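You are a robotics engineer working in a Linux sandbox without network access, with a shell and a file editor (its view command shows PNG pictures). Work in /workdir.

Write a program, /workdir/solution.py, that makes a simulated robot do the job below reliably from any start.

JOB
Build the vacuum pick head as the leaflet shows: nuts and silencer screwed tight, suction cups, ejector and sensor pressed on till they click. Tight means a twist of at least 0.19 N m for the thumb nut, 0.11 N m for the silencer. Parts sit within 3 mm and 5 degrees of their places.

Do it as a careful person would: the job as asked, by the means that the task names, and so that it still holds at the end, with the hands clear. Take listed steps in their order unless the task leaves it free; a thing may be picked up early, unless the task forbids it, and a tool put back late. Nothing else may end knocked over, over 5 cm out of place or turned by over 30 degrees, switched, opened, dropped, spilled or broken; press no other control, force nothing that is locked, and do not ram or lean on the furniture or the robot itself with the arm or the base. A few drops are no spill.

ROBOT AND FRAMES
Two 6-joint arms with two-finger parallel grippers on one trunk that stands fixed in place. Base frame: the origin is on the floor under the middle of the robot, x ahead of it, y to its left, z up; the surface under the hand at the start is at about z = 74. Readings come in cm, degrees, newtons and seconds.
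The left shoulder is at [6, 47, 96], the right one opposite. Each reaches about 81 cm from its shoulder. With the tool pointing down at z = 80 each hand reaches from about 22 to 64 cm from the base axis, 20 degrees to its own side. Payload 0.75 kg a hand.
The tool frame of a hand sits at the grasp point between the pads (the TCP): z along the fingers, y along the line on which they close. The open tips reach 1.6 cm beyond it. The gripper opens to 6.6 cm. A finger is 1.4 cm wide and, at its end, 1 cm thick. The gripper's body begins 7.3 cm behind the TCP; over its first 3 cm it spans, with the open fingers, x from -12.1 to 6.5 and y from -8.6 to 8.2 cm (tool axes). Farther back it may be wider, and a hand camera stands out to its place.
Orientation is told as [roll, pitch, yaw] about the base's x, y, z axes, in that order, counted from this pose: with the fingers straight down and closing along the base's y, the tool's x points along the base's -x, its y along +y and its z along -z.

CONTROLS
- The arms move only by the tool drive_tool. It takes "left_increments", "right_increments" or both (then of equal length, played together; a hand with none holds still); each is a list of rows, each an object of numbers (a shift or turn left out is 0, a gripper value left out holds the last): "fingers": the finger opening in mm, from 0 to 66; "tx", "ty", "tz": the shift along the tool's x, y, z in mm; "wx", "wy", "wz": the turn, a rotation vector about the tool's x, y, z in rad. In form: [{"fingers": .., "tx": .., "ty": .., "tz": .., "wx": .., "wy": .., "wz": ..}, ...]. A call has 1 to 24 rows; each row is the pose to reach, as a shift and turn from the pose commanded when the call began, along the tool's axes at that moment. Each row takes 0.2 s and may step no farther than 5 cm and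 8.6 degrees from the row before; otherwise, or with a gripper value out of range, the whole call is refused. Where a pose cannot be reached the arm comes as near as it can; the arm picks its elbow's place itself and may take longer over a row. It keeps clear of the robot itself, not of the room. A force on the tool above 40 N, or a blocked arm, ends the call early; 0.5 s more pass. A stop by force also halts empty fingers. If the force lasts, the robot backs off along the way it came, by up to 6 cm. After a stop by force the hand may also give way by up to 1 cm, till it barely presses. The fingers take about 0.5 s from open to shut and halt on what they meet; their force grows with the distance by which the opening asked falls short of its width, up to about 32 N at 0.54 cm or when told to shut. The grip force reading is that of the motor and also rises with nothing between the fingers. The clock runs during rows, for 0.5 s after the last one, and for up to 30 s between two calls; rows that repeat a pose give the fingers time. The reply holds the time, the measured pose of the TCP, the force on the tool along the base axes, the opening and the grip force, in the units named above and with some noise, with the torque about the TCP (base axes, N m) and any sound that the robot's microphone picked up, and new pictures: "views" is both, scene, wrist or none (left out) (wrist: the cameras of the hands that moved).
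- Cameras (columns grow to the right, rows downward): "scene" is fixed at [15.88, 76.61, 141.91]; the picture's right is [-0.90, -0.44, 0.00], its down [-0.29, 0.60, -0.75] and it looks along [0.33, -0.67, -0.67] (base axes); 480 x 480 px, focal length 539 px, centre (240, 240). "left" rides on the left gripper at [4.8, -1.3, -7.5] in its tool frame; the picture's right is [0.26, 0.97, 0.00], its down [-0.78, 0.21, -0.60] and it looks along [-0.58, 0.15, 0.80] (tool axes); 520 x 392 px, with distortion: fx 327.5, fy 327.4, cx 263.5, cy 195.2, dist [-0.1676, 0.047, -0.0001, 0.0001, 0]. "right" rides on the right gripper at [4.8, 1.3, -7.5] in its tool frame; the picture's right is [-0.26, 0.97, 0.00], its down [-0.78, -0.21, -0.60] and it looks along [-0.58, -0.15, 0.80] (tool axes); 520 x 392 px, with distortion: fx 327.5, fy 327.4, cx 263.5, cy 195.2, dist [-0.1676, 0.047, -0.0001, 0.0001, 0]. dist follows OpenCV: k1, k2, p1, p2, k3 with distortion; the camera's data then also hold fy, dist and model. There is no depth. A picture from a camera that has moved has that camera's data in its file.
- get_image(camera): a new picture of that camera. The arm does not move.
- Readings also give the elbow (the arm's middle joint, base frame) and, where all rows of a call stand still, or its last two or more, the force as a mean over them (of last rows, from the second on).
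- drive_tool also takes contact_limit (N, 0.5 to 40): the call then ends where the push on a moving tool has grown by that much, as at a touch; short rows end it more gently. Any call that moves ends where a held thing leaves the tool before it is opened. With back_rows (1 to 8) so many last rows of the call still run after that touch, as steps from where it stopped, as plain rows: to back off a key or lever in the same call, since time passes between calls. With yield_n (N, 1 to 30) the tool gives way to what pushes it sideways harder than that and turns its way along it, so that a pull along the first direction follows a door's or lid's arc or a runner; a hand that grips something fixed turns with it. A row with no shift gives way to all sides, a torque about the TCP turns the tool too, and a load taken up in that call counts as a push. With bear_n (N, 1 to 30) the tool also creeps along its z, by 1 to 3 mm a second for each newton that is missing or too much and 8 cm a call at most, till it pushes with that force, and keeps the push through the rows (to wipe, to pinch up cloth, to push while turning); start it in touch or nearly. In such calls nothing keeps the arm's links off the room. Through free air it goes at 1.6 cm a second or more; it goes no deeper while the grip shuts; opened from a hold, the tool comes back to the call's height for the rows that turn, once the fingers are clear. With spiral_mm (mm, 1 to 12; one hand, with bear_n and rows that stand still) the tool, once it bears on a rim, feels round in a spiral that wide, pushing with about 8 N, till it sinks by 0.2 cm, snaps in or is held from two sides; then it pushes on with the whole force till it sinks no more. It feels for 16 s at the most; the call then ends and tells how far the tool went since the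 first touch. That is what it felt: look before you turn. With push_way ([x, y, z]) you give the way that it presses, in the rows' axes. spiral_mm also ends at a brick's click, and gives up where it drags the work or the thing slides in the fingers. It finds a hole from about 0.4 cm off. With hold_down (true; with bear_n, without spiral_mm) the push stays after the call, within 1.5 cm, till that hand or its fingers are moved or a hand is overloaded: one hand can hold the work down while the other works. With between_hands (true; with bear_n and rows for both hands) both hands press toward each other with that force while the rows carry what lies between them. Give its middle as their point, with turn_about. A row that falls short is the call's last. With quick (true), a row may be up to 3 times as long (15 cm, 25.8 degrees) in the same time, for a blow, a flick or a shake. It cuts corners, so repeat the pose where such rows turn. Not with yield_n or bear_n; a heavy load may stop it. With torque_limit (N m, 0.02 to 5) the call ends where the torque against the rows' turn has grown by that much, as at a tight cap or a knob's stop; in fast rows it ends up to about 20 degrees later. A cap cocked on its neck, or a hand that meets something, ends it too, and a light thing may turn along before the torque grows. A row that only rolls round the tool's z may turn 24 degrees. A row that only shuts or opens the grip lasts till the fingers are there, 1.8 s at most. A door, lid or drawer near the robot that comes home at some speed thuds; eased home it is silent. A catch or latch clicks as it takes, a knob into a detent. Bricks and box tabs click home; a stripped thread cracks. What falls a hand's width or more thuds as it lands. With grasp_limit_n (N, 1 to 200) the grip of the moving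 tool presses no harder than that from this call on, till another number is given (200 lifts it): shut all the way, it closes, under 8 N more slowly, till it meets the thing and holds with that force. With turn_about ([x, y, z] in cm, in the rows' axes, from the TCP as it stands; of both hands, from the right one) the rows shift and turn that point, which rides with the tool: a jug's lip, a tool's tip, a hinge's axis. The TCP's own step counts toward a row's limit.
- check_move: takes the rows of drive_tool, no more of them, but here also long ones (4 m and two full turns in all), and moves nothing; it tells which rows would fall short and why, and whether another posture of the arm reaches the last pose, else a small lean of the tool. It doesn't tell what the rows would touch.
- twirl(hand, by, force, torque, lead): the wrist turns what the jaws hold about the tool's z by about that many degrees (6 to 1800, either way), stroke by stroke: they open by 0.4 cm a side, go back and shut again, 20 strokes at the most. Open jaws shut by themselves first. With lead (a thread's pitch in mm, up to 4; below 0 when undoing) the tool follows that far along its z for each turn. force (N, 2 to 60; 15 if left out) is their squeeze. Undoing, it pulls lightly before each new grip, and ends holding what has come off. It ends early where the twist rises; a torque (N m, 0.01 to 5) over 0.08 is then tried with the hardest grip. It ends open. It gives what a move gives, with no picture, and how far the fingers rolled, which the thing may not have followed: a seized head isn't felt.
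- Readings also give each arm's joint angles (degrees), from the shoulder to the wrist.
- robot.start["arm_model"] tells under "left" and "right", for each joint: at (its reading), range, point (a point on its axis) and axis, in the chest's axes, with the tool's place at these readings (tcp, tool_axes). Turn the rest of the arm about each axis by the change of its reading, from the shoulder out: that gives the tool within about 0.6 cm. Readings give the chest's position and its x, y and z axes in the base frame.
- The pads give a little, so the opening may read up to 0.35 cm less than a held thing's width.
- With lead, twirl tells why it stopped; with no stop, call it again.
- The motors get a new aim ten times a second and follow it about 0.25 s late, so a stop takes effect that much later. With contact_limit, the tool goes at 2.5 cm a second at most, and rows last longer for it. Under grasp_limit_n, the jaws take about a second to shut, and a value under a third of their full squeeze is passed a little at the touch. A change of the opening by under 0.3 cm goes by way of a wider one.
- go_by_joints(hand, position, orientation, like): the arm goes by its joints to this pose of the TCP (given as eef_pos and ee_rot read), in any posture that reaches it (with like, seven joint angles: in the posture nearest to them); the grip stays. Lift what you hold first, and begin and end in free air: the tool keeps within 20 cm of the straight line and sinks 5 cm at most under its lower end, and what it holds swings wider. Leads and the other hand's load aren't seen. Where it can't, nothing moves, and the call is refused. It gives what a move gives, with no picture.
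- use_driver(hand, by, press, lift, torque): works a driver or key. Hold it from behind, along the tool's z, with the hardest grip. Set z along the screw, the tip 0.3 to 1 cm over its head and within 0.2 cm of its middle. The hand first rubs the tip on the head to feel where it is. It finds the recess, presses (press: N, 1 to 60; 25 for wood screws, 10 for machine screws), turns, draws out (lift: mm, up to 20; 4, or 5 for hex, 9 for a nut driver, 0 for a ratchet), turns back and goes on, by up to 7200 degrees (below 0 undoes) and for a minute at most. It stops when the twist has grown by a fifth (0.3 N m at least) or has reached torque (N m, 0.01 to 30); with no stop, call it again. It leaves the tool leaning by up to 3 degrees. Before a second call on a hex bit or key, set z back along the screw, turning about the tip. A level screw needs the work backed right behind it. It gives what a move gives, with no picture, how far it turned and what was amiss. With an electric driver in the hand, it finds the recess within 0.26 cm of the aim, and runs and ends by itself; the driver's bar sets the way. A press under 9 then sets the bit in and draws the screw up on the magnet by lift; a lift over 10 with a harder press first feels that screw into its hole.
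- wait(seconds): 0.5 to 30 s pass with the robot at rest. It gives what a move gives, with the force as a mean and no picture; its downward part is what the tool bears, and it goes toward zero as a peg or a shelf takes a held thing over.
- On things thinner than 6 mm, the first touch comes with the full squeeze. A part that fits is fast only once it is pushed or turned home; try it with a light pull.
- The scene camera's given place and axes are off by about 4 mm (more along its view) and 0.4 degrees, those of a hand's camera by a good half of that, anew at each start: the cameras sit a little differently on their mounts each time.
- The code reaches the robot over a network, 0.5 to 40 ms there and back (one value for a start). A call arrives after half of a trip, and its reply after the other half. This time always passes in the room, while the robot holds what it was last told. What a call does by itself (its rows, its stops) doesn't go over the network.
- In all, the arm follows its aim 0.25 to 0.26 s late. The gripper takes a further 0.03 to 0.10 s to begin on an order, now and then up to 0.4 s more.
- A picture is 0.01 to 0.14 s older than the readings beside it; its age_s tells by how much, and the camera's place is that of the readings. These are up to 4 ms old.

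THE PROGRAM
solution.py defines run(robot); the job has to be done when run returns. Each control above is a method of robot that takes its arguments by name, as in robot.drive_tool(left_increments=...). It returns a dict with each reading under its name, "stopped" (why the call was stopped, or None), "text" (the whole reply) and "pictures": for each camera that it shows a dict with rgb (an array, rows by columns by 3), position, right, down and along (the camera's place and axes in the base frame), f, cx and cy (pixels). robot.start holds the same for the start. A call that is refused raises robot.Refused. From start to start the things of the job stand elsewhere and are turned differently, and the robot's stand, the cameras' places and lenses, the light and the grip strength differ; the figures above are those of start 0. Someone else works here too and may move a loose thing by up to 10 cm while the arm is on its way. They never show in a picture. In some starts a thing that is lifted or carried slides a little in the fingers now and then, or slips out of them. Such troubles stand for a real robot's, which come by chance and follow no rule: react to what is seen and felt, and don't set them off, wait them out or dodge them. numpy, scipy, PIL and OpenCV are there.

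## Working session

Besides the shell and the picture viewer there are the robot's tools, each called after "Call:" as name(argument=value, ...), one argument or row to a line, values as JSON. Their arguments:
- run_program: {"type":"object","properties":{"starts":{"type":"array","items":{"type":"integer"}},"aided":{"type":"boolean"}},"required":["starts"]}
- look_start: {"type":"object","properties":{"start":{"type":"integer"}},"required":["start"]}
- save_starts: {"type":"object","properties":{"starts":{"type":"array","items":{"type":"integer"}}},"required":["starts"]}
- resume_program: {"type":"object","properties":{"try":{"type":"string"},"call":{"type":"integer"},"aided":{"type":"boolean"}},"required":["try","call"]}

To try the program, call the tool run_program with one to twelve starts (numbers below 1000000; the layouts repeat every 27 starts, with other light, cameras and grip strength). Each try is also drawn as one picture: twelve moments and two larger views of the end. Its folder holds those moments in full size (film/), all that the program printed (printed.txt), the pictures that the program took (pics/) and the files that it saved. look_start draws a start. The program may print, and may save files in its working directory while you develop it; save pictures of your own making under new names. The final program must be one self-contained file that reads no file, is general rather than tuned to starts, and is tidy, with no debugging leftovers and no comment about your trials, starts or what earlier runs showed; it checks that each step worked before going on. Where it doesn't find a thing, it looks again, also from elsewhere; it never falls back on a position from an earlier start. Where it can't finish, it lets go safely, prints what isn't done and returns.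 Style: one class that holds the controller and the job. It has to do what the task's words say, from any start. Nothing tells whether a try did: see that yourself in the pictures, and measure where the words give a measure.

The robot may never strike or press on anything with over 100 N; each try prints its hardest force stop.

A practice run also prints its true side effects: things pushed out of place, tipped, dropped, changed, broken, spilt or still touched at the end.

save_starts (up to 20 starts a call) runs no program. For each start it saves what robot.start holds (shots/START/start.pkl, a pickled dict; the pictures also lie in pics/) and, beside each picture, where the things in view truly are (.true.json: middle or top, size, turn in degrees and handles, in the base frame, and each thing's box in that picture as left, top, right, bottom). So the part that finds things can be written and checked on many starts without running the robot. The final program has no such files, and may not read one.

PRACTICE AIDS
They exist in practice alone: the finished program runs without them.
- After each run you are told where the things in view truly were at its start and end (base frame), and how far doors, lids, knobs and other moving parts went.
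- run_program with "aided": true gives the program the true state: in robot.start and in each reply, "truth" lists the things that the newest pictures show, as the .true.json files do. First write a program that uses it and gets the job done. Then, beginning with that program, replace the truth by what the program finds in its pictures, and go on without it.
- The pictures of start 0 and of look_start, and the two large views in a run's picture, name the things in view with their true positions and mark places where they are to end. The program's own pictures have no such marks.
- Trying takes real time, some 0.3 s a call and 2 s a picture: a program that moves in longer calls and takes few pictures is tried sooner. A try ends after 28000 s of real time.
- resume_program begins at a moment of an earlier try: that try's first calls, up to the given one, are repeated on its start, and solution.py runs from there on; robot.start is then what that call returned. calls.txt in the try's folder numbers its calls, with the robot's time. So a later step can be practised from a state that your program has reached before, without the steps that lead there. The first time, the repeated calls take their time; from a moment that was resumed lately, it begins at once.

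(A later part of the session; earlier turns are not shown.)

```bash
cd /workdir && cat src/c_scene.py; cat src/x_chan.py src/x_drop.py
```

```text
# ---------------------------------------------------------------------------- finding things

MAP_LOW, MAP_HIGH, MAP_STEP = np.array([4.0, -78.0]), np.array([98.0, 78.0]), 0.4
FLAT = firmness((0.05 * DEG, 0.05 * DEG, 4 * DEG), (1.0, 1.0, 0.03))


def map_points():
    axes = [np.arange(low, high, MAP_STEP) for low, high in zip(MAP_LOW, MAP_HIGH)]
    return np.stack(np.meshgrid(*axes, [TABLE], indexing="ij"), -1)[:, :, 0]


def mosaic(shots, z):
    """A map of the level z, each place from the nearest camera, and where it is known."""
    points = map_points()
    rgb, nearest = np.zeros(points.shape, np.float32), np.full(points.shape[:2], np.inf)
    for shot in shots:
        view, known = top_view(shot, MAP_LOW, MAP_HIGH, z, MAP_STEP)
        away = np.where(known, norm(points[..., :2] - shot.camera[:2, 3]), np.inf)
        rgb[away < nearest] = view[away < nearest]
        nearest = np.minimum(nearest, away)
    return rgb, nearest < np.inf


def hues(rgb):
    """Brightness, and how green, how red and how yellow the colours are beside the table's."""
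    light = rgb.mean(-1)
    red, green, blue = np.moveaxis(rgb, -1, 0) / (light + 0.15)
    return light, green - np.maximum(red, blue), red - green, np.minimum(red, green) - blue


def outside(box, x, y):
    """How far places lie outside a box, seen from above."""
    (left, near, _), (right, far, _) = box
    return np.maximum(np.maximum(left - x, x - right), np.maximum(near - y, y - far))


def over(box, points, margin=0.0):
    return outside(box, points[..., 0], points[..., 1]) < -margin


def ringed(distance):
    """A pattern that asks for a feature within a shape, and for its lack round it."""
    return (distance < 0) - 0.7 * ((distance > 0.3) & (distance < 1.8))


def search_map(features, pattern, half, yaws, allowed=True):
    """The flat pose at which a pattern(x, y) best fits maps of features, and its merit up to 1."""
    cells = int(half / MAP_STEP)
    grid = MAP_STEP * np.moveaxis(np.mgrid[-cells:cells + 1, -cells:cells + 1], 0, -1)
    features = np.pad(np.dstack(features).astype(np.float32), ((cells,), (cells,), (0,)))
    best = (-np.inf, None)
    for yaw in yaws:
        weights = np.dstack(pattern(*np.moveaxis(grid @ turn(z=yaw)[:2, :2], -1, 0)))
        weights = (weights / np.abs(weights).sum()).astype(np.float32)
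        merits = np.where(allowed, cv2.matchTemplate(features, weights, cv2.TM_CCORR), -1)
        cell = np.unravel_index(merits.argmax(), merits.shape)
        if merits[cell] > best[0]:
            best = merits[cell], flat_pose(*(MAP_LOW + MAP_STEP * np.array(cell)), yaw)
    return best[1], best[0]


def search_body(shots, centre, radius, yaws, covered=False):
    """The flat pose near centre that best explains the blue and the black, and its merit.

    covered tells that the strip lies on the blue bar.
    """
    rgb, known = mosaic(shots, TABLE + 2.3)
    light = rgb.mean(2)
    tint = (rgb[..., 2] - rgb[..., 0]) / (3 * light + 0.3)
    blue = tint - np.median(np.append(tint[known & (light > 0.7)], 0)) > 0.075
    dark = ~blue & (light < 0.7)

    def pattern(x, y):
        bar = outside(BAR, x, y)
        within = (bar < 0) * np.where(covered & (bar < -0.5), -0.2, 1)
        return [within - 0.3 * (abs(bar - 1.4) < 0.6), 0.4 * (outside(BLOCK, x, y) < 0)]

    return search_map([(2 * blue - 1) * known, (2 * dark - 1) * known], pattern, 16, yaws,
                      norm(map_points()[..., :2] - centre[:2]) < radius)


def view_cost(shot, point):
    """The camera's distance from a point, and much more where it is partly hidden."""
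    return norm(shot.camera[:3, 3] - point) + 200 * (~shown(shot, point + ring_of(2.2))).mean()


def nearest_shots(shots, point, count):
    """The best few views of a point."""
    costs = [view_cost(shot, point) for shot in shots]
    return [shots[i] for i in np.argsort(costs)[:count] if costs[i] <= max(90, min(costs))]


def fullest_shots(shots, points, count):
    """The few shots that show most of a large thing's points."""
    shares = [shown(shot, points).mean() for shot in shots]
    return [shots[i] for i in np.argsort(shares)[::-1][:count] if shares[i] >= 0.5 * max(shares)]


def find_table(shots):
    """The box of the table's top, as far back as the arms have work to do."""
    rgb, known = mosaic(shots, TABLE)
    light = np.ma.array(rgb.mean(2), mask=~known)
    x, y = map_points()[:, 0, 0], map_points()[0, :, 1]
    ahead = np.ma.median(light[:, np.abs(y) < 45], axis=1).filled(0)
    rise = (ahead[2:] - ahead[:-2]) * (x[1:-1] < 34) * (ahead[2:] > 0.7)
    near = x[1:-1][rise.argmax()]
    beside = np.ma.median(light[(x > near + 2) & (x < 80)], axis=0).filled(0) < 0.55
    return ((near, y[beside & (y < -45)].max(initial=-65), 0),
            (79.0, y[beside & (y > 45)].min(initial=65), 0))


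def find_leaflet(shots):
    """The leaflet, by the foot of its cream board; its frame lies at the middle of that foot."""
    rgb, known = mosaic(shots, TABLE)
    light, _, _, yellow = hues(rgb)
    cream = (light > 0.8) & (yellow > 0.035) & (yellow < 0.3)
    foot = ((-21, 0, 0), (21, 9, 0))

    def pattern(x, y):
        return [(y < 2.5) * ringed(outside(foot, x, y)) + 0.2 * (outside(foot, x, y) < 0)]

    pose, merit = search_map([(2 * cream - 1) * known], pattern, 24, np.arange(-125, -54) * DEG,
                             map_points()[..., 0] > 50)
    return Thing(LEAFLET, pose, merit)


def find_stand(shots, kind, table, others):
    """A dark stand of this kind: the likeliest dark patches are tried till its edges fit one."""
    shots = [masked(shot, others) for shot in shots]
    rgb, known = mosaic(shots, TABLE + 0.8)
    known &= over(table, map_points()) & (np.ptp(rgb, axis=2) < 0.2)
    tried, found = np.zeros_like(known), []

    def pattern(x, y):
        return [ringed(np.min([outside(box, x, y) for box in kind.boxes], 0))]

    for level in (0.66, 0.66, 0.8, 0.8, 0.55):
        dark = np.clip((level - rgb.mean(2)) / 0.08, -1, 1) * known
        pose, _ = search_map([dark], pattern, 13, np.arange(-180, 0, 4) * DEG, ~tried)
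        views = nearest_shots(shots, pose[:3, 3], 2)
        for yaw in (0, np.pi):
            fit = fit_thing(views, kind, pose @ turn(z=yaw), FLAT, (12, 8, 5, 3, 2))
            found.append(Thing(kind, fit.pose, fit.share))
        if max(map(merit_of, found)) > 0.8:
            break
        tried = (level == 0.66) & (norm(map_points() - pose[:3, 3]) < 5) & ~tried.any()
    return max(found, key=merit_of)


def find_strip(shots, table, others):
    """The strip: the likeliest pale bars are tried till its edges and holes fit one."""
    rgb, known = mosaic([masked(shot, others) for shot in shots], TABLE + 1.5)
    known &= over(table, map_points())
    light, _, _, yellow = hues(rgb)
    around = cv2.medianBlur(np.uint8(100 * np.where(known, light, 1).clip(0.8, 2.5)), 31) / 100
    pale = np.clip(8 * (light - around - 0.03) + 12 * np.clip(yellow - 0.03, -0.02, 0.05), -1, 1)
    found = []

    def pattern(x, y):
        return [ringed(outside(STRIP_BOX, x, y))]

    while len(found) < 4 and max(map(merit_of, found), default=0) < 0.7:
        pose, _ = search_map([pale * known], pattern, 16, np.arange(0, 180, 2) * DEG)
        views = {id(shot): shot for x in (-9, 0, 9)
                 for shot in nearest_shots(shots, carry(pose, (x, 0, 1)), 2)}
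        found.append(fitted_strip(list(views.values()), pose))
        pale[over(STRIP_BOX, carry(inverse(pose), map_points()))] = -1
    return max(found, key=merit_of)


def fitted_strip(shots, guess):
    """The strip about there: on the table, on its rest, or askew between the two."""
    flat, found = flat_pose(*guess[:2, 3], bearing(guess[:3, 0])), []
    for z, roll in ((0, 0), (1.2, 0), (0.65, 28), (0.65, -28)):
        prior = firmness(((3 if roll else 0.1) * DEG, 3 * DEG, 5 * DEG), (1.0, 1.0, 0.3))
        fit = fit_thing(shots, STRIP, flat @ shift(z=z) @ turn(roll * DEG), prior, (12, 8, 5, 3, 2))
        sunk = TABLE - (fit.pose[2, 3] if not roll else lowest_point(STRIP, fit.pose))
        pose = shift(z=sunk * (sunk > -0.3)) @ fit.pose
        found.append(Thing(STRIP, pose, fit.share - 0.05 * bool(roll)))
    return max(found, key=merit_of)


def lowest_point(kind, pose):
    if kind.profile:
        return carry(pose, rings_of(kind)[0])[:, 2].min()
    return min(carry(pose, corners_of(block(*box)))[:, 2].min() for box in kind.boxes)


def attitudes(kind, spins):
    """The ways a part may stand or lie, upright first, each turned in so many steps."""
    spins = [turn(z=2 * np.pi * i / spins) for i in range(spins)]
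    standing = spins[:1] if kind.profile else spins[:len(spins) // 2]
    rolls = [np.eye(4)] + [turn(z=np.pi / 2)] * (not kind.profile)
    return (standing + [spin @ turn(np.pi) for spin in standing]
            + [spin @ turn(tilt * DEG) @ roll for spin in spins for tilt in kind.lying
               for roll in rolls])


def resting(kind, attitude, place, floor):
    """The pose of a part in this attitude with its middle over the place."""
    pose = shift(*place[:2]) @ attitude @ inverse(kind.solids[0].pose)
    return shift(z=floor - lowest_point(kind, pose)) @ pose


def floors_at(supports, place, margin):
    """The levels that a part may stand on at about this place."""
    floors = [(TABLE, -np.inf)]
    for thing in supports:
        x, y, _ = carry(inverse(thing.pose), place)
        floors += [(thing.pose[2, 3] + box[1][2], outside(box, x, y)) for box in thing.kind.boxes]
    lowest = max(z for z, apart in floors if apart < -margin)
    return [z for z, apart in floors if apart < margin and z >= lowest]


def oddity(part, supports):
    """How much less likely this pose of a part is than standing upright."""
    tilt = angle_between(part.pose[:3, 2], UP) / DEG
    lowest = lowest_point(part.kind, part.pose)
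    afloat = min(abs(lowest - floor) for floor in floors_at(supports, middle_of(part), 0.7))
    askew = min(abs(tilt - usual) for usual in (0, 180) + part.kind.lying)
    return 0.12 * (tilt > 10) + 0.4 * max(afloat - 0.15, 0) + 0.01 * max(askew - 8, 0)


def recognise(shots, kind, sighting, supports):
    """The pose of a part of this kind that best explains what is seen along a line of sight.

    sighting(z) gives the place where that line crosses the level z.
    """
    reach = min(0.9 * shots[0].lens[0] / norm(shots[0].camera[:3, 3] - sighting(TABLE)), 16)
    spot = kind.solids[0].pose[:3, 3] + kind.plug / 2 * UP

    def fitted(guess, reaches):
        standing = abs(guess[2, 2]) > 0.99
        tilt = 0.2 * DEG if standing else 3 * DEG
        prior = firmness((tilt, tilt, 20 * DEG), (1, 1, 0.05 if standing else 0.1))
        fit = fit_thing(shots, kind, guess, about(guess, carry(guess, spot), prior), reaches)
        return Thing(kind, fit.pose, fit.share - oddity(Thing(kind, fit.pose), supports))

    found, usual = [], attitudes(kind, 12)
    between = [turn(z=15 * DEG) @ attitude for attitude in usual if abs(attitude[2, 2]) < 0.99]
    for i, attitude in enumerate(usual + between * (kind is not NUT)):
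        if attitude[2, 2] < 0.99 and max(map(merit_of, found)) > (0.8 if i < len(usual) else 0.62):
            break
        for floor in floors_at(supports, sighting(TABLE + 1.8), 1.5):
            guess = resting(kind, attitude, (0, 0), floor)
            for share in (0, 0.45, 0.9) if abs(attitude[2, 2]) > 0.99 else (0,):
                seen = carry(guess, spot) + share * kind.solids[0].half[2] * UP
                found.append(fitted(shift(*sighting(seen[2]) - seen) @ guess,
                                    (reach, reach * 0.7, reach * 0.4, 3, 2)))
    found += [fitted(part.pose, (reach * 0.6, reach * 0.4, 3, 2))
              for part in sorted(found, key=merit_of)[-3:] if part.merit < 0.85]
    return max(found, key=merit_of)


def blobs_of(mask, scale, least):
    """The middles of the patches that have about a part's size."""
    mask = cv2.morphologyEx(mask.astype(np.uint8), cv2.MORPH_CLOSE, np.ones((5, 5), np.uint8))
    _, _, stats, middles = cv2.connectedComponentsWithStats(mask)
    return [middle for area, middle in zip(stats[1:, cv2.CC_STAT_AREA], middles[1:])
            if least < area / scale[int(middle[1]), int(middle[0])] ** 2 < 30]


def bores_in(shot, light, free):
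    """Pixels that are dark amid an even, lighter ring of a nut's size."""
    soft = cv2.GaussianBlur(light, (0, 0), 1.0)
    darkest = (soft == cv2.erode(soft, np.ones((7, 7), np.uint8))) & free
    darkest &= cv2.morphologyEx(soft, cv2.MORPH_BLACKHAT, np.ones((21, 21), np.uint8)) > 0.08
    pixels = np.argwhere(darkest)[:, ::-1]
    if not len(pixels):
        return []
    rings = on_level(shot, pixels, TABLE + 1.6)[:, None] + ring_of(0.8, 12)
    around = np.sort(sample(light, pixels_of(shot, rings)), 1)
    dimmest, brightest, inside = around[:, 1], around[:, -2], light[darkest]
    return pixels[(inside < 0.85 * dimmest) & (dimmest > 0.6)
                  & (brightest - dimmest < 0.8 * (dimmest - inside))]


def open_ground(shot, known, area):
    """Which pixels show the area and nothing known, and the pixels to a cm there."""
    eye = shot.camera[:3, 3]
    rays = on_level(shot, np.dstack(np.indices(shot.hidden.shape)[::-1]), TABLE + 1) - eye
    within = over(area, eye + rays) | over(area, eye + rays * (1 + 2.5 / rays[..., 2:]))
    scale = shot.lens[0] / norm(rays)
    return within & (scale > 5) & (masked(shot, known, 3).hidden == 0), scale


def telltale_spots(known, area, shot):
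    """Pixels that show the colour or the bore of a part, each with the kinds that it may be."""
    light, green, red, yellow = hues(cv2.GaussianBlur(shot.rgb, (0, 0), 0.8))
    untinted = [thing for thing in known if thing.kind in (BODY, STRIP)]
    free, scale = open_ground(shot, [thing for thing in known if thing not in untinted], area)
    tints = ((green > 0.14, (CUP,)), (red > 0.4, (EJECTOR,)),
             ((yellow > 0.22) & (red < 0.4) & (green < 0.1), (STEM, SENSOR)))
    spots = [(pixel, kinds) for mask, kinds in tints for pixel in blobs_of(mask & free, scale, 0.8)]
    free &= grown(np.any([mask for mask, _ in tints], 0).astype(np.uint8), 4) == 0
    free &= masked(shot, untinted, 3).hidden == 0
    cream = free & (yellow > 0.04) & (light > 0.6)
    spots += [(pixel, (SILENCER,)) for pixel in blobs_of(cream, scale, 1.5)]
    return spots + [(pixel, (NUT,)) for pixel in bores_in(shot, light, free)]


def strange_spots(known, trays, area, kinds, shot):
    """Pixels amid edges that nothing known explains, as places to look for these kinds."""
    posts = [Thing(replace(tray.kind, solids=tray.kind.solids[1:]), tray.pose) for tray in trays]
    free, scale = open_ground(shot, known + posts, area)
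    covered = silhouettes(shot, trays)
    free &= (grown(covered, 5) & grown(1 - covered, 9)) == 0
    slope = np.hypot(*np.gradient(cv2.GaussianBlur(shot.rgb.mean(2), (0, 0), 1.0)))
    return [(pixel, kinds) for pixel in blobs_of(free & (slope > 0.03), scale, 2.0)]


def find_parts(shots, spots_in, supports):
    """The small loose parts at the spots that spots_in(shot) gives, the likeliest first."""
    def awkwardness(spot):
        shot, pixel, kinds = spot
        return NUT in kinds, view_cost(shot, on_level(shot, pixel, TABLE + 1.5))

    parts, spots = [], [(shot, *spot) for shot in shots for spot in spots_in(shot)]
    for shot, pixel, kinds in sorted(spots, key=awkwardness):
        line = np.array([on_level(shot, pixel, TABLE + z) for z in np.arange(0.5, 4.6, 0.5)])
        if room_at([part for part in parts if part.merit > 0.55], line).min() > 0.5:
            others = [view for view in nearest_shots(shots, line[2], 2) if view is not shot]
            sighting = partial(on_level, shot, pixel)
            parts.append(max((recognise([shot] + others[:1], kind, sighting, supports)
                              for kind in kinds), key=merit_of))
    parts.sort(key=merit_of, reverse=True)
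    return [part for i, part in enumerate(parts) if room_at(parts[:i], middle_of(part)) > 0.5]


def count_of(kind, things):
    return sum(thing.kind is kind for thing in things)


def without(items, *unwanted):
    return [item for item in items if item not in unwanted]



# ---- practice only: lets some carried parts fall over the body's channel, to try the recovery
import zlib
_drop = {}
_fetch, _init = PickHeadBuilder.fetch, PickHeadBuilder.__init__
def _new_init(self, robot):
    rng = _drop["rng"] = np.random.default_rng(zlib.crc32(robot.start["pictures"]["scene"]["rgb"].tobytes()))
    _drop["seats"] = [int(rng.integers(0, 4)), int(rng.choice([5, 6, 6, 7])), int(rng.choice([8, 9, 10, 11, 12, 13]))]
    _init(self, robot)
def _new_fetch(self, seat):
    _fetch(self, seat)
    if SEATS.index(seat) in _drop["seats"]:
        _drop["seats"].remove(SEATS.index(seat)); rng = _drop["rng"]; hand = self.load.hand
        place = inverse(self.body) @ self.best_spin(self.body @ seat.pose, seat)
        for _ in range(30):
            goal = place.copy(); goal[:3, 3] = rng.uniform(-6.5, 6.5), rng.uniform(-0.5, 1.2), rng.uniform(8.5, 10)
            tool = self.body @ goal @ inverse(self.load.pose)
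            if np.isfinite(self.posture_cost(hand, tool)): break
        else: return
        self.travel(hand, tool)
        note("DROP", self.load.kind.name, goal[:3, 3])
        self.call("drive_tool", **{hand + "_increments": [{"fingers": 10 * self.load.width + 6}] + [{"tx": 0}] * 3 + [{"fingers": 0}] + [{"tx": 0}] * 3})
        self.drive(hand, [self.aim[hand]])
PickHeadBuilder.fetch, PickHeadBuilder.__init__ = _new_fetch, _new_init

# ---- practice only: lets a carried part fall now and then, to try the recovery
import zlib
_drop = {"left": 3, "armed": False}
_lift, _drive, _init = PickHeadBuilder.lift, PickHeadBuilder.drive, PickHeadBuilder.__init__
def _new_init(self, robot):
    _drop["rng"] = np.random.default_rng(zlib.crc32(robot.start["pictures"]["scene"]["rgb"].tobytes()))
    _init(self, robot)
def _new_lift(self, part, move):
    _drop["armed"] = False
    _lift(self, part, move)
    chance = {"stem": 0.13, "cup": 0.15, "nut": 0.2}.get(part.kind.name, 0.3)
    _drop["armed"] = _drop["left"] > 0 and _drop["rng"].random() < chance
def _new_drive(self, hand, aims, fingers=None, **options):
    if _drop["armed"] and self.holds(hand) and len(aims) > 3:
        _drop["armed"] = False; _drop["left"] -= 1
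        k = int(_drop["rng"].integers(0, len(aims)))
        if k: _drive(self, hand, aims[:k], fingers, **options)
        note("DROP", self.load.kind.name, (self.tool(hand) @ self.load.pose)[:3, 3], k, len(aims), "on body", carry(inverse(self.body), self.tool(hand)[:3, 3]))
        self.call("drive_tool", **{hand + "_increments": [{"fingers": 10 * self.load.width + 6}] + [{"tx": 0}] * 3 + [{"fingers": 0}] + [{"tx": 0}] * 3})
        return _drive(self, hand, [self.aim[hand]], fingers, **options)
    return _drive(self, hand, aims, fingers, **options)
PickHeadBuilder.lift, PickHeadBuilder.drive, PickHeadBuilder.__init__ = _new_lift, _new_drive, _new_init
```

```bash
cd /workdir && cat runs/035_start150/notes.txt | cut -c1-220 | head -150
```

```text
[1] body [46.  19.2] 0.0 0.85
[41] calibrated 14 [0.78 1.83 1.84 2.26 1.69 1.42 1.25 1.39 1.69 1.61 2.19 1.75 1.24 1.59] [46.3  19.34] -2.09 [array([ 1.4 , -0.33,  0.24, -2.69,  0.22,  1.48]), array([-0.01, -0.03, -0.24,  0.69, -0.59, -4.81])]
[41] CK cal clock 108.0 cpu 20
[67]   body [ 0.15  0.01 -0.06] 1079 0.82
[67] survey lea(79,13,0.0 m0.76) ste(48,40,0.1 m0.73) fit(41,-22,0.0 m0.92) str(54,-24,0.0 m0.85) str(54,-11,0.8 t3 m0.93) cup(27,48,0.0 m1.00) eje(39,-10,0.0 m1.00) cup(32,9,0.0 m0.99) cup(29,35,0.0 m0.99) sen(45,8,0.2 
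[67] BODY 2.53 [-4.  2.] 0.0 [] left cost 0.8 lean 0/0 grip [ 0.   -2.8   3.05] -> [42.31 21.28 74.  ] 1.0
[69]   body [-0.09  0.06  0.09] 288 0.93
[72]   shut 3.59 3.6
[73]   haul [-0.24 -0.06  0.  ] [0. 0. 0.] -0.01
[80]   body [-0.24 -0.01 -0.05] 955 0.9
[80]   dragged [0.26 0.01] 0.57 -1.68
[84] inspect stem [35.1  30.34 76.59] cup(29,35,0.1 m0.99) ste(35,30,0.0 m0.94)
[84] FETCH stem left cost 0.3 lean 0/0 grip [0.  0.  3.7] -> seat
[86]   sight stem [ 0.09  0.   -0.13] 0.3 71 0.92
[89]   sight stem [ 0.05 -0.03  0.04] 0.1 94 0.89
[89]   at grasp [ 0.05 -0.06  0.02] true-est [-0.2  -0.08  0.09] tilt 0/0
[90]   shut 1.11 1.2
[91]   held stem 0.81 62
[93] DROP stem [-2.83 -0.33  8.95]
[95] SETBACK the stem has slipped 
[120]   body [ 0.12  0.03 -0.02] 1048 0.86
[120] survey lea(79,13,0.0 m0.73) ste(48,40,0.0 m0.79) fit(41,-22,-0.0 m0.97) str(54,-24,-0.0 m0.90) str(54,-11,0.9 t3 m0.94) cup(29,35,0.0 m1.00) eje(39,-10,0.1 m1.00) cup(32,9,-0.1 m0.99) cup(27,48,-0.0 m0.96) nut(33,-
[125] inspect stem [41.64 43.76 77.3 ] ste(42,44,0.7 m0.86) ste(48,40,0.6 m0.80)
[125] FETCH stem left cost 0.3 lean 0/0 grip [0.  0.  3.7] -> seat
[127]   sight stem [-0.01  0.02 -0.01] 0.3 75 0.96
[130]   sight stem [ 0.09 -0.02 -0.06] 0.1 102 0.97
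[130]   at grasp [ 0.04 -0.01 -0.13] true-est [ 0.06 -0.16 -0.05] tilt 0/1
[131]   shut 1.09 1.2
[132]   held stem 0.84 65
[135]   load 0.07 [-0.03  0.02  0.06] 64 63 0.82 (64, 63) H [-0.04 -0.    3.83] true-est [-0.2  -0.15  0.04] tilt 1/1
[135]   body [-0.12  0.03  0.03] 157 0.86
[141]   peck stem [-0.04 -0.01  0.21] -0.26 [-0.04  0.02 -0.43]  TRUE [-0.1  -0.11 -0.39] True
[143]   lowered -0.06
[149]   body [ 0.12 -0.06 -0.01] 361 0.96
[149]   sits stem [ 0.04 -0.03 -0.13] 1.0 101 true [-7.56 -2.9   4.  ] tilt 0 yaw 324
[149] CK 0 clock 311.9 cpu 144
[153] inspect stem [47.95 39.66 77.25] ste(48,40,0.7 m0.85) cup(54,45,1.1 t88 m0.74)
[153] FETCH stem left cost 0.3 lean 0/0 grip [0.  0.  3.7] -> seat
[155]   sight stem [ 0.05  0.   -0.05] 0.2 77 0.96
[159]   sight stem [-0.04  0.01  0.04] 0.1 88 0.84
[159]   at grasp [-0.04 -0.02  0.03] true-est [-0.   -0.2  -0.08] tilt 0/0
[160]   shut 1.05 1.2
[161]   held stem 0.81 59
[164]   load 0.1 [ 0.2  -0.02 -0.25] 63 55 0.82 (63, 66) H [0.05 0.   3.67] true-est [-0.18 -0.14  0.01] tilt 0/0
[164]   body [-0.03  0.04  0.03] 120 0.86
[169]   peck stem [0.01 0.07 0.32] -0.34 [-0.06  0.01 -0.4 ]  TRUE [-0.11 -0.04 -0.39] True
[171]   lowered -0.02
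[177]   body [-0.06 -0.   -0.01] 352 0.96
[177]   sits stem [ 0.03 -0.03 -0.11] 0.99 98 true [-2.55 -2.84  4.  ] tilt 0 yaw 130
[177] CK 1 clock 350.3 cpu 152
[181] inspect stem [61.76  8.19 76.43] ste(62,8,0.1 m0.96)
[181] FETCH stem left cost 2.3 lean 30/30 grip [-0.39  0.23  3.98] -> seat
[183]   sight stem [ 0.14  0.01 -0.09] 0.1 121 0.97
[186]   sight stem [ 0.   -0.03  0.04] 0.0 125 0.97
[186]   at grasp [0.07 0.   0.08] true-est [-0.42 -0.27 -0.03] tilt 0/0
[187]   shut 1.07 1.2
[188]   held stem 0.89 102
[191]   load -0.01 [0.1  0.01 0.26] 101 67 0.86 (101, 99) H [ 1.53 -0.    3.59] true-est [-0.12  0.04 -0.32] tilt 1/1
[191]   SLID to [1.69 0.03 3.78] True
[191]   body [-0.15 -0.01 -0.04] 179 0.93
[197]   peck stem [-0.02 -0.05  0.27] -0.29 [-0.1  -0.01 -0.42]  TRUE [-0.15  0.01 -0.5 ] True
[200]   lowered 0.04
[206]   body [-0.06 -0.09  0.1 ] 418 0.97
[206]   sits stem [-0.01 -0.04  0.  ] 0.98 99 true [ 2.45 -2.88  4.  ] tilt 0 yaw 16
[206] CK 2 clock 386.5 cpu 158
[206] CHANNEL 0 [1] 2.44 0.38 left [[-3.87  3.56  2.41]
 [15.33  3.56  2.41]]
[208]   body [ 0.15  0.05 -0.03] 265 0.92
[212] SETBACK the hand did not get to its place 
[240]   body [ 0.29 -0.03 -0.23] 902 0.86
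[240] survey lea(79,13,0.0 m0.77) ste(48,40,-0.0 m0.80) fit(41,-22,0.0 m0.94) str(54,-24,0.0 m0.84) str(54,-11,0.8 t3 m0.89) cup(32,9,0.0 m1.00) eje(39,-10,-0.1 m0.98) cup(29,35,-0.1 m0.98) cup(27,48,0.1 m0.98) sen(45,8,
[245] inspect stem [42.12 35.81 74.83] ste(42,36,1.1 t98 m0.76)
[245] SHIFT stem left cost 21.7 lean 96/2 grip [-0.    1.24  2.47] -> [46.58 -0.   75.12] -0.1
[247]   sight stem [ 0.04  0.07 -0.05] 0.9 120 0.86
[251]   sight stem [ 0.05 -0.    0.03] 2.0 117 0.84
[251]   at grasp [-0.09  0.   -0.17] true-est [-0.12 -0.19  0.04] tilt 97/95
[252]   shut 5.09 5.2
[253]   held stem 0.4 51
[254] STOP drive_tool stopped in row 4 (left hand): the held thing left the tool; the commanded pose is now the measured one
[254] SETBACK the stem has slipped 
[282]   body [ 0.22 -0.01  0.01] 1160 0.83
[282] survey lea(79,13,0.0 m0.75) ste(48,39,0.1 m0.77) fit(41,-22,-0.0 m0.94) str(54,-24,0.0 m0.85) str(54,-11,0.9 t3 m0.91) cup(27,48,0.0 m1.00) eje(39,-10,0.0 m1.00) cup(32,9,-0.0 m0.99) cup(29,35,0.0 m0.99) sen(45,8,0
[287] inspect stem [41.92 36.22 74.7 ] ste(42,36,1.2 t99 m0.83)
[287] SHIFT stem left cost 21.6 lean 96/3 grip [-0.    1.24  2.47] -> [46.58 -0.   75.12] -0.1
[289]   sight stem [ 0.04  0.1  -0.07] 0.4 120 0.86
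[292]   sight stem [ 0.02 -0.01  0.02] 2.5 118 0.84
[292]   at grasp [0.1  0.01 0.01] true-est [-0.06 -0.25  0.01] tilt 97/96
[293]   shut 5.1 5.2
[294]   held stem 0.4 55
[297]   load 0.0 [-0.14  0.01 -0.02] 69 55 0.5 (69, 73) H [-0.1   2.6   1.24] true-est [-0.39 -0.08  0.04] tilt 101/97
[301]   placed [0.   0.04 0.02] [46.58 -0.   75.12]
[308] inspect stem [44.    0.04 74.81] sen(45,8,-0.0 m1.00) ste(44,0,1.0 t95 m0.72)
[308] FETCH stem left cost 6.2 lean 52/43 grip [0.   0.99 3.96] -> seat
[310]   sight stem [ 0.07 -0.02 -0.04] 0.4 128 0.96
[313]   sight stem [-0.04  0.02  0.03] 0.6 125 0.95
[313]   at grasp [ 0.03  0.07 -0.05] true-est [-0.37 -0.17  0.06] tilt 97/95
[314]   shut 1.06 1.2
[315]   held stem 0.86 97
[316] SETBACK the stem has slipped 
[317] STOP drive_tool stopped in row 2 (left hand): the held thing left the tool; the commanded pose is now the measured one
[345]   body [-0.11  0.06  0.02] 1114 0.81
[345] survey lea(79,14,0.0 m0.73) ste(48,39,0.0 m0.79) fit(41,-22,-0.1 m0.97) str(54,-24,-0.0 m0.90) str(54,-11,0.9 t3 m0.86) eje(39,-10,0.0 m1.00) cup(32,9,-0.1 m0.99) cup(29,35,-0.1 m0.99) cup(27,48,0.0 m0.98) nut(33,-
[349] inspect stem [42.38  0.02 76.59] sen(45,8,0.1 m0.95) ste(42,-0,1.3 t98 m0.84)
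[349] FETCH stem left cost 6.5 lean 52/45 grip [0.   1.27 3.6 ] -> seat
[352]   sight stem [ 0.63 -0.01 -0.17] 3.5 96 0.94
[357]   sight stem [-0.1  -0.01  0.07] 1.0 69 0.78
[357]   at grasp [0.14 0.05 0.16] true-est [-0.67 -0.18 -0.01] tilt 97/93
[358]   shut 1.05 1.2
[359]   held stem 0.65 41
[363]   load -0.06 [ 0.42  0.01 -0.59] 62 29 0.87 (62, 63) H [-2.2   0.    3.07] true-est [-0.16 -0.26  0.24] tilt 2/0
[363]   SLID to [-2.01  0.04  2.8 ] True
[363]   body [-0.12 -0.03  0.03] 209 0.85
[368]   peck stem [ 0.01 -0.08  0.18] -0.7 [-0.05  0.05 -0.7 ]  TRUE [-0.    0.04 -0.78] True
[370]   lowered 0.06
[376]   body [-0.06  0.02 -0.  ] 389 0.89
[376]   sits stem [ 0.05 -0.02  0.04] 0.98 101 true [ 7.56 -2.81  4.  ] tilt 0 yaw 212
[376] CK 3 clock 683.8 cpu 256
[381] inspect strip [ 53.78 -11.03  75.27] str(54,-11,0.9 t3 m0.84)
[381] SHIFT strip right cost 10.5 lean 0/3 grip [-4.5   0.    1.75] -> [28.  0. 74.] 1.0
[383]   sight strip [-0.   -0.   -0.11] 0.8 173 1.0
[386]   sight strip [-0.03 -0.01  0.02] 0.2 168 1.0
[386]   at grasp [-0.05  0.03  0.06] true-est [-0.17 -0.26 -0.06] tilt 3/3
[387]   shut 2.76 2.8
[388]   held strip 1.0 168
[391]   load -0.11 [-0.   -0.01  0.01] 167 167 0.99 (167, 166) H [-4.45 -0.    1.7 ] true-est [-0.19 -0.18  0.01] tilt 1/0
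[395]   placed [ 0.08 -0.03 -0.06] [28.  0. 74.]
[402] inspect strip [28.08 -0.03 74.4 ] str(28,0,0.0 m0.87)
[402] FETCH strip left cost 3.7 lean 0/0 grip [0.   0.   1.75] -> seat
[405]   sight strip [ 0.26 -0.09 -0.01] 0.1 73 0.52
[408]   sight strip [ 0.03 -0.14 -0.07] 0.2 73 0.52
[408]   at grasp [ 0.12 -0.04  0.  ] true-est [ 0.57 -3.42  0.08] tilt 0/0
[409]   shut 2.76 2.8
[410]   held strip 0.52 74
[413]   load 0.06 [ 1.43 -0.01 -0.03] 117 70 0.89 (83, 117) H [-0.12 -0.    1.75] true-est [ 3.33 -0.31 -0.05] tilt 0/0
[413]   SLID to [ 1.31 -0.01  1.72] False
[413]   body [0.03 0.01 0.04] 70 0.9
[423]   caught 1.73 1.3 [ 0.17 -0.15] TRUE [ 5.18 -0.39 -2.04]
[425]   caught 1.71 1.3 [0. 0.] TRUE [ 5.37 -0.39 -2.07]
[427]   caught 1.68 1.3 [0. 0.] TRUE [ 5.38 -0.35 -2.1 ]
[429]   caught 1.6 1.3 [0. 0.] TRUE [ 5.37 -0.3  -2.18]
[432]   caught 1.54 1.09 [ 0.04 -0.06] TRUE [ 5.4  -0.38 -2.22]
[434]   caught 1.51 1.09 [0. 0.] TRUE [ 5.46 -0.62 -2.27]
[439]   load 0.37 [-0.19 -0.02 -0.02] 62 41 0.46 (46, 62) H [ 1.31 -0.01  1.72] true-est [ 4.75 -0.33 -0.25] tilt 9/0
[439]   body [ 0.06  0.01 -0.  ] 59 0.92
[448]   caught 2.79 2.46 [0.04 0.03] TRUE [ 5.02 -0.08 -1.13]
[454]   caught 1.42 1.04 [ 0.07 -0.02] TRUE [ 5.06 -0.25 -2.5 ]
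[456]   caught 1.41 1.04 [0. 0.] TRUE [ 5.16 -0.4  -2.52]
[459]   caught 1.32 0.88 [ 0.05 -0.08] TRUE [ 5.2  -0.35 -2.6 ]
[461]   caught 1.28 0.88 [0. 0.] TRUE [ 5.36 -0.5  -2.64]
[463]   caught 1.25 0.88 [0. 0.] TRUE [ 5.31 -0.38 -2.68]
```

```bash
cd /workdir && cat > t70.py <<'EOF'
import glob,re,numpy as np,collections,sys
S=collections.defaultdict(list); H=collections.defaultdict(list)
for f in sorted(glob.glob('runs/0[23]*_start*/notes.txt')):
    n=int(f[5:8])
    if n<26: continue
    L=open(f,errors='ignore').read().split('\n')
    for i,l in enumerate(L):
        m=re.match(r'\[(\d+)\]   sight (.+?) \[(.*?)\] (\S+) (\d+) (\S+)$',l)
        if m:
            nxt=L[i+1]
            tag='grasp' if 'at grasp' in nxt else 'screw' if ('stroke' in nxt or 'centre' in nxt or 'tighten' in nxt or 'shut' in nxt) else 'fail' if 'SETBACK' in nxt else 'first'
            S[m.group(2),tag].append((float(m.group(6)),int(m.group(5)),f[5:-10],m.group(1)))
        m=re.match(r'\[(\d+)\]   held (.+?) (\S+) (\d+)$',l)
        if m: H[m.group(2)].append((float(m.group(3)),int(m.group(4)),f[5:-10],m.group(1)))
for k in sorted(S):
    v=sorted(S[k]); a=np.array([x[0] for x in v])
    print(k,len(v),np.percentile(a,[0,2,5,25,50]).round(2),[(x[0],x[2],x[3]) for x in v[:4]])
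for k in sorted(H):
    v=sorted(H[k]); a=np.array([x[0] for x in v])
    print('held',k,len(v),np.percentile(a,[0,2,5,25,50]).round(2),[(round(x[0],2),x[2],x[3]) for x in v[:4]])
EOF
python3 t70.py
```

```text
('cup', 'fail') 5 [0. 0. 0. 0. 0.] [(0.0, '028_start2', '666'), (0.0, '030_start160', '608'), (0.0, '030_start161', '733'), (0.0, '034_start206', '864')]
('cup', 'first') 248 [0.93 0.95 0.97 0.99 1.  ] [(0.93, '028_start3', '729'), (0.93, '035_start160', '1052'), (0.94, '029_start150', '860'), (0.94, '034_start172', '803')]
('cup', 'grasp') 247 [0.86 0.88 0.94 1.   1.  ] [(0.86, '027_start11', '575'), (0.86, '027_start6', '1017'), (0.86, '028_start3', '732'), (0.87, '027_start5', '568')]
('ejector', 'fail') 5 [0.   0.   0.   0.   0.78] [(0.0, '027_start6', '804'), (0.0, '029_start149', '698'), (0.78, '034_start162', '834'), (0.87, '034_start162', '755')]
('ejector', 'first') 76 [0.68 0.7  0.77 0.92 0.99] [(0.68, '027_start8', '824'), (0.69, '031_start162', '571'), (0.7, '034_start162', '589'), (0.71, '034_start184', '984')]
('ejector', 'grasp') 73 [0.   0.58 0.69 0.85 0.89] [(0.0, '027_start8', '764'), (0.54, '027_start8', '828'), (0.62, '029_start149', '679'), (0.63, '027_start6', '912')]
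('nut', 'fail') 21 [0.   0.   0.   0.18 0.36] [(0.0, '027_start25', '599'), (0.0, '028_start23', '74'), (0.0, '030_start178', '233'), (0.0, '031_start162', '237')]
('nut', 'first') 271 [0.41 0.46 0.82 0.89 0.92] [(0.41, '027_start20', '743'), (0.42, '027_start20', '787'), (0.43, '027_start20', '884'), (0.44, '027_start20', '924')]
('nut', 'grasp') 279 [0.36 0.49 0.77 0.93 0.96] [(0.36, '027_start20', '715'), (0.42, '027_start20', '827'), (0.44, '027_start20', '890'), (0.45, '027_start20', '892')]
('nut', 'screw') 971 [0.48 0.63 0.85 0.93 0.96] [(0.48, '029_start150', '323'), (0.51, '031_start171', '442'), (0.51, '031_start171', '486'), (0.52, '031_start171', '467')]
('sensor', 'first') 69 [0.79 0.82 0.84 0.87 0.92] [(0.79, '027_start8', '1089'), (0.82, '027_start17', '530'), (0.83, '030_start170', '645'), (0.84, '029_start143', '837')]
('sensor', 'grasp') 69 [0.73 0.75 0.78 0.85 0.91] [(0.73, '027_start17', '533'), (0.73, '034_start206', '608'), (0.78, '029_start143', '864'), (0.78, '027_start8', '77')]
('silencer', 'fail') 4 [0.   0.   0.   0.   0.04] [(0.0, '028_start25', '484'), (0.0, '035_start160', '702'), (0.08, '029_start151', '436'), (0.12, '029_start153', '514')]
('silencer', 'first') 88 [0.65 0.67 0.73 0.82 0.87] [(0.65, '029_start143', '479'), (0.66, '029_start143', '610'), (0.68, '028_start25', '516'), (0.71, '029_start143', '743')]
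('silencer', 'grasp') 92 [0.68 0.81 0.82 0.87 0.93] [(0.68, '028_start25', '519'), (0.79, '027_start6', '742'), (0.81, '031_start162', '493'), (0.81, '034_start162', '506')]
('silencer', 'screw') 250 [0.61 0.86 0.88 0.93 0.96] [(0.61, '028_start11', '455'), (0.74, '028_start11', '461'), (0.84, '028_start3', '555'), (0.84, '030_start170', '587')]
('stem', 'fail') 4 [0.13 0.14 0.14 0.2  0.31] [(0.13, '035_start177', '289'), (0.22, '035_start177', '257'), (0.4, '035_start157', '189'), (0.68, '034_start171', '320')]
('stem', 'first') 360 [0.64 0.76 0.82 0.93 0.95] [(0.64, '027_start23', '162'), (0.68, '027_start17', '167'), (0.7, '027_start4', '192'), (0.7, '027_start20', '219')]
('stem', 'grasp') 365 [0.36 0.45 0.53 0.85 0.9 ] [(0.36, '027_start12', '167'), (0.41, '027_start4', '107'), (0.42, '027_start8', '227'), (0.43, '027_start12', '205')]
('strip', 'fail') 5 [0.   0.   0.01 0.04 0.12] [(0.0, '035_start150', '770'), (0.04, '028_start12', '237'), (0.12, '031_start166', '487'), (0.25, '034_start201', '291')]
('strip', 'first') 100 [0.52 0.53 0.91 0.99 1.  ] [(0.52, '035_start150', '405'), (0.52, '031_start164', '358'), (0.53, '028_start1', '211'), (0.65, '030_start176', '189')]
('strip', 'grasp') 97 [0.49 0.51 0.75 0.99 1.  ] [(0.49, '028_start1', '219'), (0.49, '031_start164', '362'), (0.51, '028_start1', '214'), (0.52, '035_start150', '408')]
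held cup 56 [0.68 0.76 0.8  0.94 0.98] [(0.68, '034_start169', '648'), (0.76, '035_start148', '793'), (0.77, '035_start145', '1115'), (0.81, '035_start160', '1080')]
held ejector 14 [0.69 0.72 0.77 0.89 0.94] [(0.69, '035_start145', '742'), (0.82, '035_start160', '825'), (0.88, '035_start148', '646'), (0.88, '034_start171', '802')]
held nut 68 [0.67 0.73 0.83 0.92 0.96] [(0.67, '034_start184', '692'), (0.73, '034_start202', '529'), (0.74, '034_start202', '694'), (0.83, '034_start162', '246')]
held sensor 13 [0.79 0.79 0.8  0.82 0.85] [(0.79, '035_start148', '677'), (0.8, '034_start206', '610'), (0.8, '034_start165', '580'), (0.82, '034_start206', '789')]
held silencer 18 [0.7  0.75 0.83 0.91 0.93] [(0.7, '035_start148', '555'), (0.85, '034_start206', '494'), (0.87, '034_start162', '508'), (0.88, '035_start148', '578')]
held stem 116 [0.39 0.43 0.56 0.75 0.86] [(0.39, '034_start171', '406'), (0.4, '035_start150', '253'), (0.4, '035_start150', '294'), (0.49, '034_start202', '377')]
held strip 24 [0.52 0.54 0.58 1.   1.  ] [(0.52, '035_start150', '410'), (0.57, '034_start201', '275'), (0.67, '035_start160', '291'), (0.97, '034_start212', '234')]
```

```bash
cd /workdir && python3 t63.py runs/035_start150 "strip" 380 | head -20; cat t63.py; cat rp.py | head -80
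```

```text
[('pick head body', [46.2, 19.2, 76.4], -2.0)]
from rp import *
run=sys.argv[1]; name=sys.argv[2]; a=int(sys.argv[3])
L=load(run); seen={}
for i,(n,k,o) in enumerate(L):
    if i<a or not o.get('pictures'): continue
    for t in o.get('truth') or []:
        if t['name']==name: seen.setdefault((tuple(np.round(t['centre'],0).tolist()),t['tilt']//10*10),[]).append(i)
for k,v in seen.items(): print(k,len(v),v[:12])
print([ (t['name'],t['centre'],t['yaw']) for t in L[0][2]['truth'] if 'body' in t['name']])
"""replay helpers for whole-job runs"""
from off import *
G={'note':lambda *a:None}
src=source('a_base','b_vision','c_parts','c_scene','d_ctrl','e_plan','f_job')
dev=source('z_dev'); dev=dev[dev.index('_NAME ='):dev.index('_run = run')]
exec(src+'\nimport pickle as _pk, time as _time\n_TRUTH=[None]\n'+dev,G); globals().update({k:v for k,v in G.items() if not k.startswith('__') and k not in('run','load','sheet')})
def builder(run,ck): return G['restore'](None,f'{run}/ck_{ck}.pkl')
def shot_of(b,L,i):
    for n,k,o in L[max(0,i-60):i+1]: b.state.update(o)
    c=L[i][1].get('camera'); G['_TRUTH'][0]=L[i][2].get('truth')
    return b.shot_from(c,dec(L[i][2]['pictures'][c]))
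def looks(L,a,b_): return [i for i in range(a,b_+1) if L[i][0]=='get_image']
def overlay(shot,part,half=45,k=4):
    uv=pixels_of(shot,middle_of(part)); im,f=crop(shot,uv,half,k)
    e=edges_of_kind(part.kind,shot,part.pose) if part.kind is not BODY else body_edges(shot,part.pose)
    return dots(im,f(pixels_of(shot,carry(part.pose,e[0]))))
```

```bash
cd /workdir && for x in "031_start164 350 375" "028_start1 205 230" "030_start176 183 205" "034_start201 265 295" "035_start160 280 300"; do set -- $x; echo "== $1"; awk -v a=$2 -v b=$3 '{n=substr($1,2)+0; if(n>=a&&n<=b)print}' runs/$1/notes.txt | cut -c1-170; done; grep -a "sight strip" runs/0{27,28,29,30,31,34,35}*/notes.txt | awk '$NF<0.93' | cut -c1-120
```

```text
== 031_start164
[351]   body [-0.14  0.05 -0.01] 858 0.96
[351] survey lea(87,3,0.0 m0.82) ste(51,32,-0.1 m0.72) fit(48,-22,-0.1 m0.85) str(60,-29,-0.0 m0.84) str(56,-18,0.8 t3 m0.98) cup(32,32,0.0 m1.00) eje(41,30,-0.1 m1.00) c
[356] inspect strip [ 56.13 -17.85  75.24] str(56,-18,1.0 t4 m0.94)
[356] FETCH strip right cost 2.8 lean 0/4 grip [-4.5   0.    1.75] -> seat
[358]   sight strip [0.12 0.33 0.05] 0.6 92 0.52
[362]   sight strip [-0.5  -0.29  0.06] 1.0 85 0.49
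[362]   at grasp [-0.53 -0.19  0.09] true-est [ 5.76  8.15 -0.78] tilt 178/4
[366]   sight strip [-0.09 -0.09 -0.12] 1.7 98 0.58
[366]   at grasp [-0.14 -0.02 -0.29] true-est [ 5.85  8.24 -0.66] tilt 178/3
[367]   shut 0.0 2.8
[367] SETBACK the fingers did not close on the part as they should 
== 028_start1
[209] inspect strip [62.43 59.93 74.82] str(62,60,0.0 m0.56)
[209] SHIFT strip left cost 12.1 lean 0/0 grip [0.   0.   1.75] -> [29.2 10.  74. ] 1.0
[211]   sight strip [0.08 0.   0.03] 0.6 73 0.53
[214]   sight strip [ 0.18 -0.03 -0.19] 1.5 73 0.51
[214]   at grasp [ 0.26  0.03 -0.16] true-est [  -4.54 -104.45    1.15] tilt 5/1
[219]   sight strip [ 0.03  0.03 -0.03] 0.2 69 0.49
[219]   at grasp [-0.13  0.02 -0.24] true-est [  -4.57 -104.48    1.18] tilt 5/2
[220]   shut 0.0 2.8
[220] SETBACK the fingers did not close on the part as they should
[223] STOP drive_tool stopped in row 5 (left hand): the force on the tool passed its limit at 52 N (the readings are from after the stop); the commanded pose is now the m
== 030_start176
[187] inspect strip [ 73.22 -25.23  74.4 ] str(73,-25,0.0 m0.75)
[187] SWEEP -0.46 [array([ 73.56, -36.17,  76.05]), array([ 62.79, -33.91,  76.05]), array([ 67.18, -25.44,  74.  ])]
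[189]   sight strip [-0.06 -0.02 -0.01] 0.6 13 0.65
[194]   haul [-0.6   0.02 -0.  ] [0. 0. 0.] 0.82
[195]   haul [-0.56  0.   -0.  ] [-2.42  0.09  0.  ] 0.73
[196]   haul [-0.51  0.   -0.  ] [-4.67  0.09  0.  ] 0.74
[197]   haul [-0.41 -0.03 -0.  ] [-6.72  0.11  0.  ] 0.72
[203] inspect strip [ 67.18 -25.44  74.4 ] str(70,-24,0.0 m0.98)
[203] FETCH strip right cost 6.0 lean 15/15 grip [-4.82  0.    1.71] -> seat
[205]   sight strip [-0.17 -0.02 -0.2 ] 1.2 106 1.0
== 034_start201
[265] inspect strip [ 62.26 -42.03  75.09] str(62,-42,0.7 t30 m0.91)
[265] SHIFT strip right cost 4.3 lean 0/30 grip [-4.5   0.    1.75] -> [ 51.6 -56.   74. ] 1.0
[267]   sight strip [-0.02 -0.02 -0.02] 0.5 173 0.99
[273]   sight strip [0.04 0.02 0.  ] 0.1 144 0.96
[273]   at grasp [-0.08  0.02  0.04] true-est [ 0.55 -0.   -0.03] tilt 29/30
[274]   shut 2.73 2.8
[275]   held strip 0.57 64
[278]   load 0.0 [-0.1   0.01  0.12] 68 66 0.61 (68, 68) H [-4.42  0.    1.72] true-est [0.62 0.1  0.61] tilt 32/0
[282]   placed [0.05 0.03 0.03] [ 51.6 -56.   74. ]
[289] inspect strip [ 51.65 -55.97  74.4 ] str(52,-56,0.0 m0.74)
[289] FETCH strip right cost 3.9 lean 0/0 grip [0.   0.   1.75] -> seat
[291]   sight strip [0.08 0.31 0.  ] 0.0 35 0.25
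[291] SETBACK the strip is not where it was 
== 035_start160
[280]   body [-0.03 -0.06 -0.02] 470 0.97
[280]   sits stem [-0.01  0.03  0.07] 0.99 101 true [ 7.54 -2.81  4.  ] tilt 0 yaw 36
[280] CK 3 clock 505.7 cpu 143
[284] inspect strip [ 53.81 -42.09  75.53] str(54,-42,1.2 t18 m0.82)
[284] SHIFT strip right cost 3.9 lean 0/18 grip [-2.    0.    1.75] -> [ 48. -50.  74.] 1.0
[286]   sight strip [-0.    0.08 -0.06] 4.2 126 0.85
[289]   sight strip [-0.02  0.01  0.01] 1.8 99 0.79
[289]   at grasp [-0.02 -0.02  0.07] true-est [0.14 0.33 0.08] tilt 0/12
[290]   shut 2.76 2.8
[291]   held strip 0.67 88
[294]   load -0.07 [-0.42 -0.   -0.01] 121 83 0.99 (121, 121) H [-1.98  0.    1.68] true-est [0.2  0.35 1.25] tilt 0/0
[294]   SLID to [-2.4  -0.    1.67] False
[298]   placed [ 0.11  0.04 -0.01] [ 48. -50.  74.]
[300] STOP drive_tool stopped in row 1 (right hand): the force on the tool passed its limit at 40 N (the readings are from after the stop); the commanded pose is now the 
runs/028_start1/notes.txt:[211]   sight strip [0.08 0.   0.03] 0.6 73 0.53
runs/028_start1/notes.txt:[214]   sight strip [ 0.18 -0.03 -0.19] 1.5 73 0.51
runs/028_start1/notes.txt:[219]   sight strip [ 0.03  0.03 -0.03] 0.2 69 0.49
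runs/028_start1/notes.txt:[402]   sight strip [-0.02 -0.04 -0.13] 0.8 132 0.92
runs/028_start12/notes.txt:[237]   sight strip [-0.07  0.08  0.01] 0.3 5 0.04
runs/030_start176/notes.txt:[189]   sight strip [-0.06 -0.02 -0.01] 0.6 13 0.65
runs/031_start164/notes.txt:[358]   sight strip [0.12 0.33 0.05] 0.6 92 0.52
runs/031_start164/notes.txt:[362]   sight strip [-0.5  -0.29  0.06] 1.0 85 0.49
runs/031_start164/notes.txt:[366]   sight strip [-0.09 -0.09 -0.12] 1.7 98 0.58
runs/031_start166/notes.txt:[487]   sight strip [-0.09 -0.39  0.02] 0.5 17 0.12
runs/031_start187/notes.txt:[327]   sight strip [ 0.   -0.02 -0.06] 4.2 136 0.91
runs/031_start187/notes.txt:[330]   sight strip [ 0.01  0.08 -0.04] 2.3 122 0.85
runs/034_start201/notes.txt:[291]   sight strip [0.08 0.31 0.  ] 0.0 35 0.25
runs/035_start150/notes.txt:[405]   sight strip [ 0.26 -0.09 -0.01] 0.1 73 0.52
runs/035_start150/notes.txt:[408]   sight strip [ 0.03 -0.14 -0.07] 0.2 73 0.52
runs/035_start150/notes.txt:[573]   sight strip [ 0.02 -0.32 -0.03] 2.6 36 0.25
runs/035_start150/notes.txt:[770]   sight strip [0. 0. 0.] 0.0 0 0.0
runs/035_start160/notes.txt:[286]   sight strip [-0.    0.08 -0.06] 4.2 126 0.85
runs/035_start160/notes.txt:[289]   sight strip [-0.02  0.01  0.01] 1.8 99 0.79
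```

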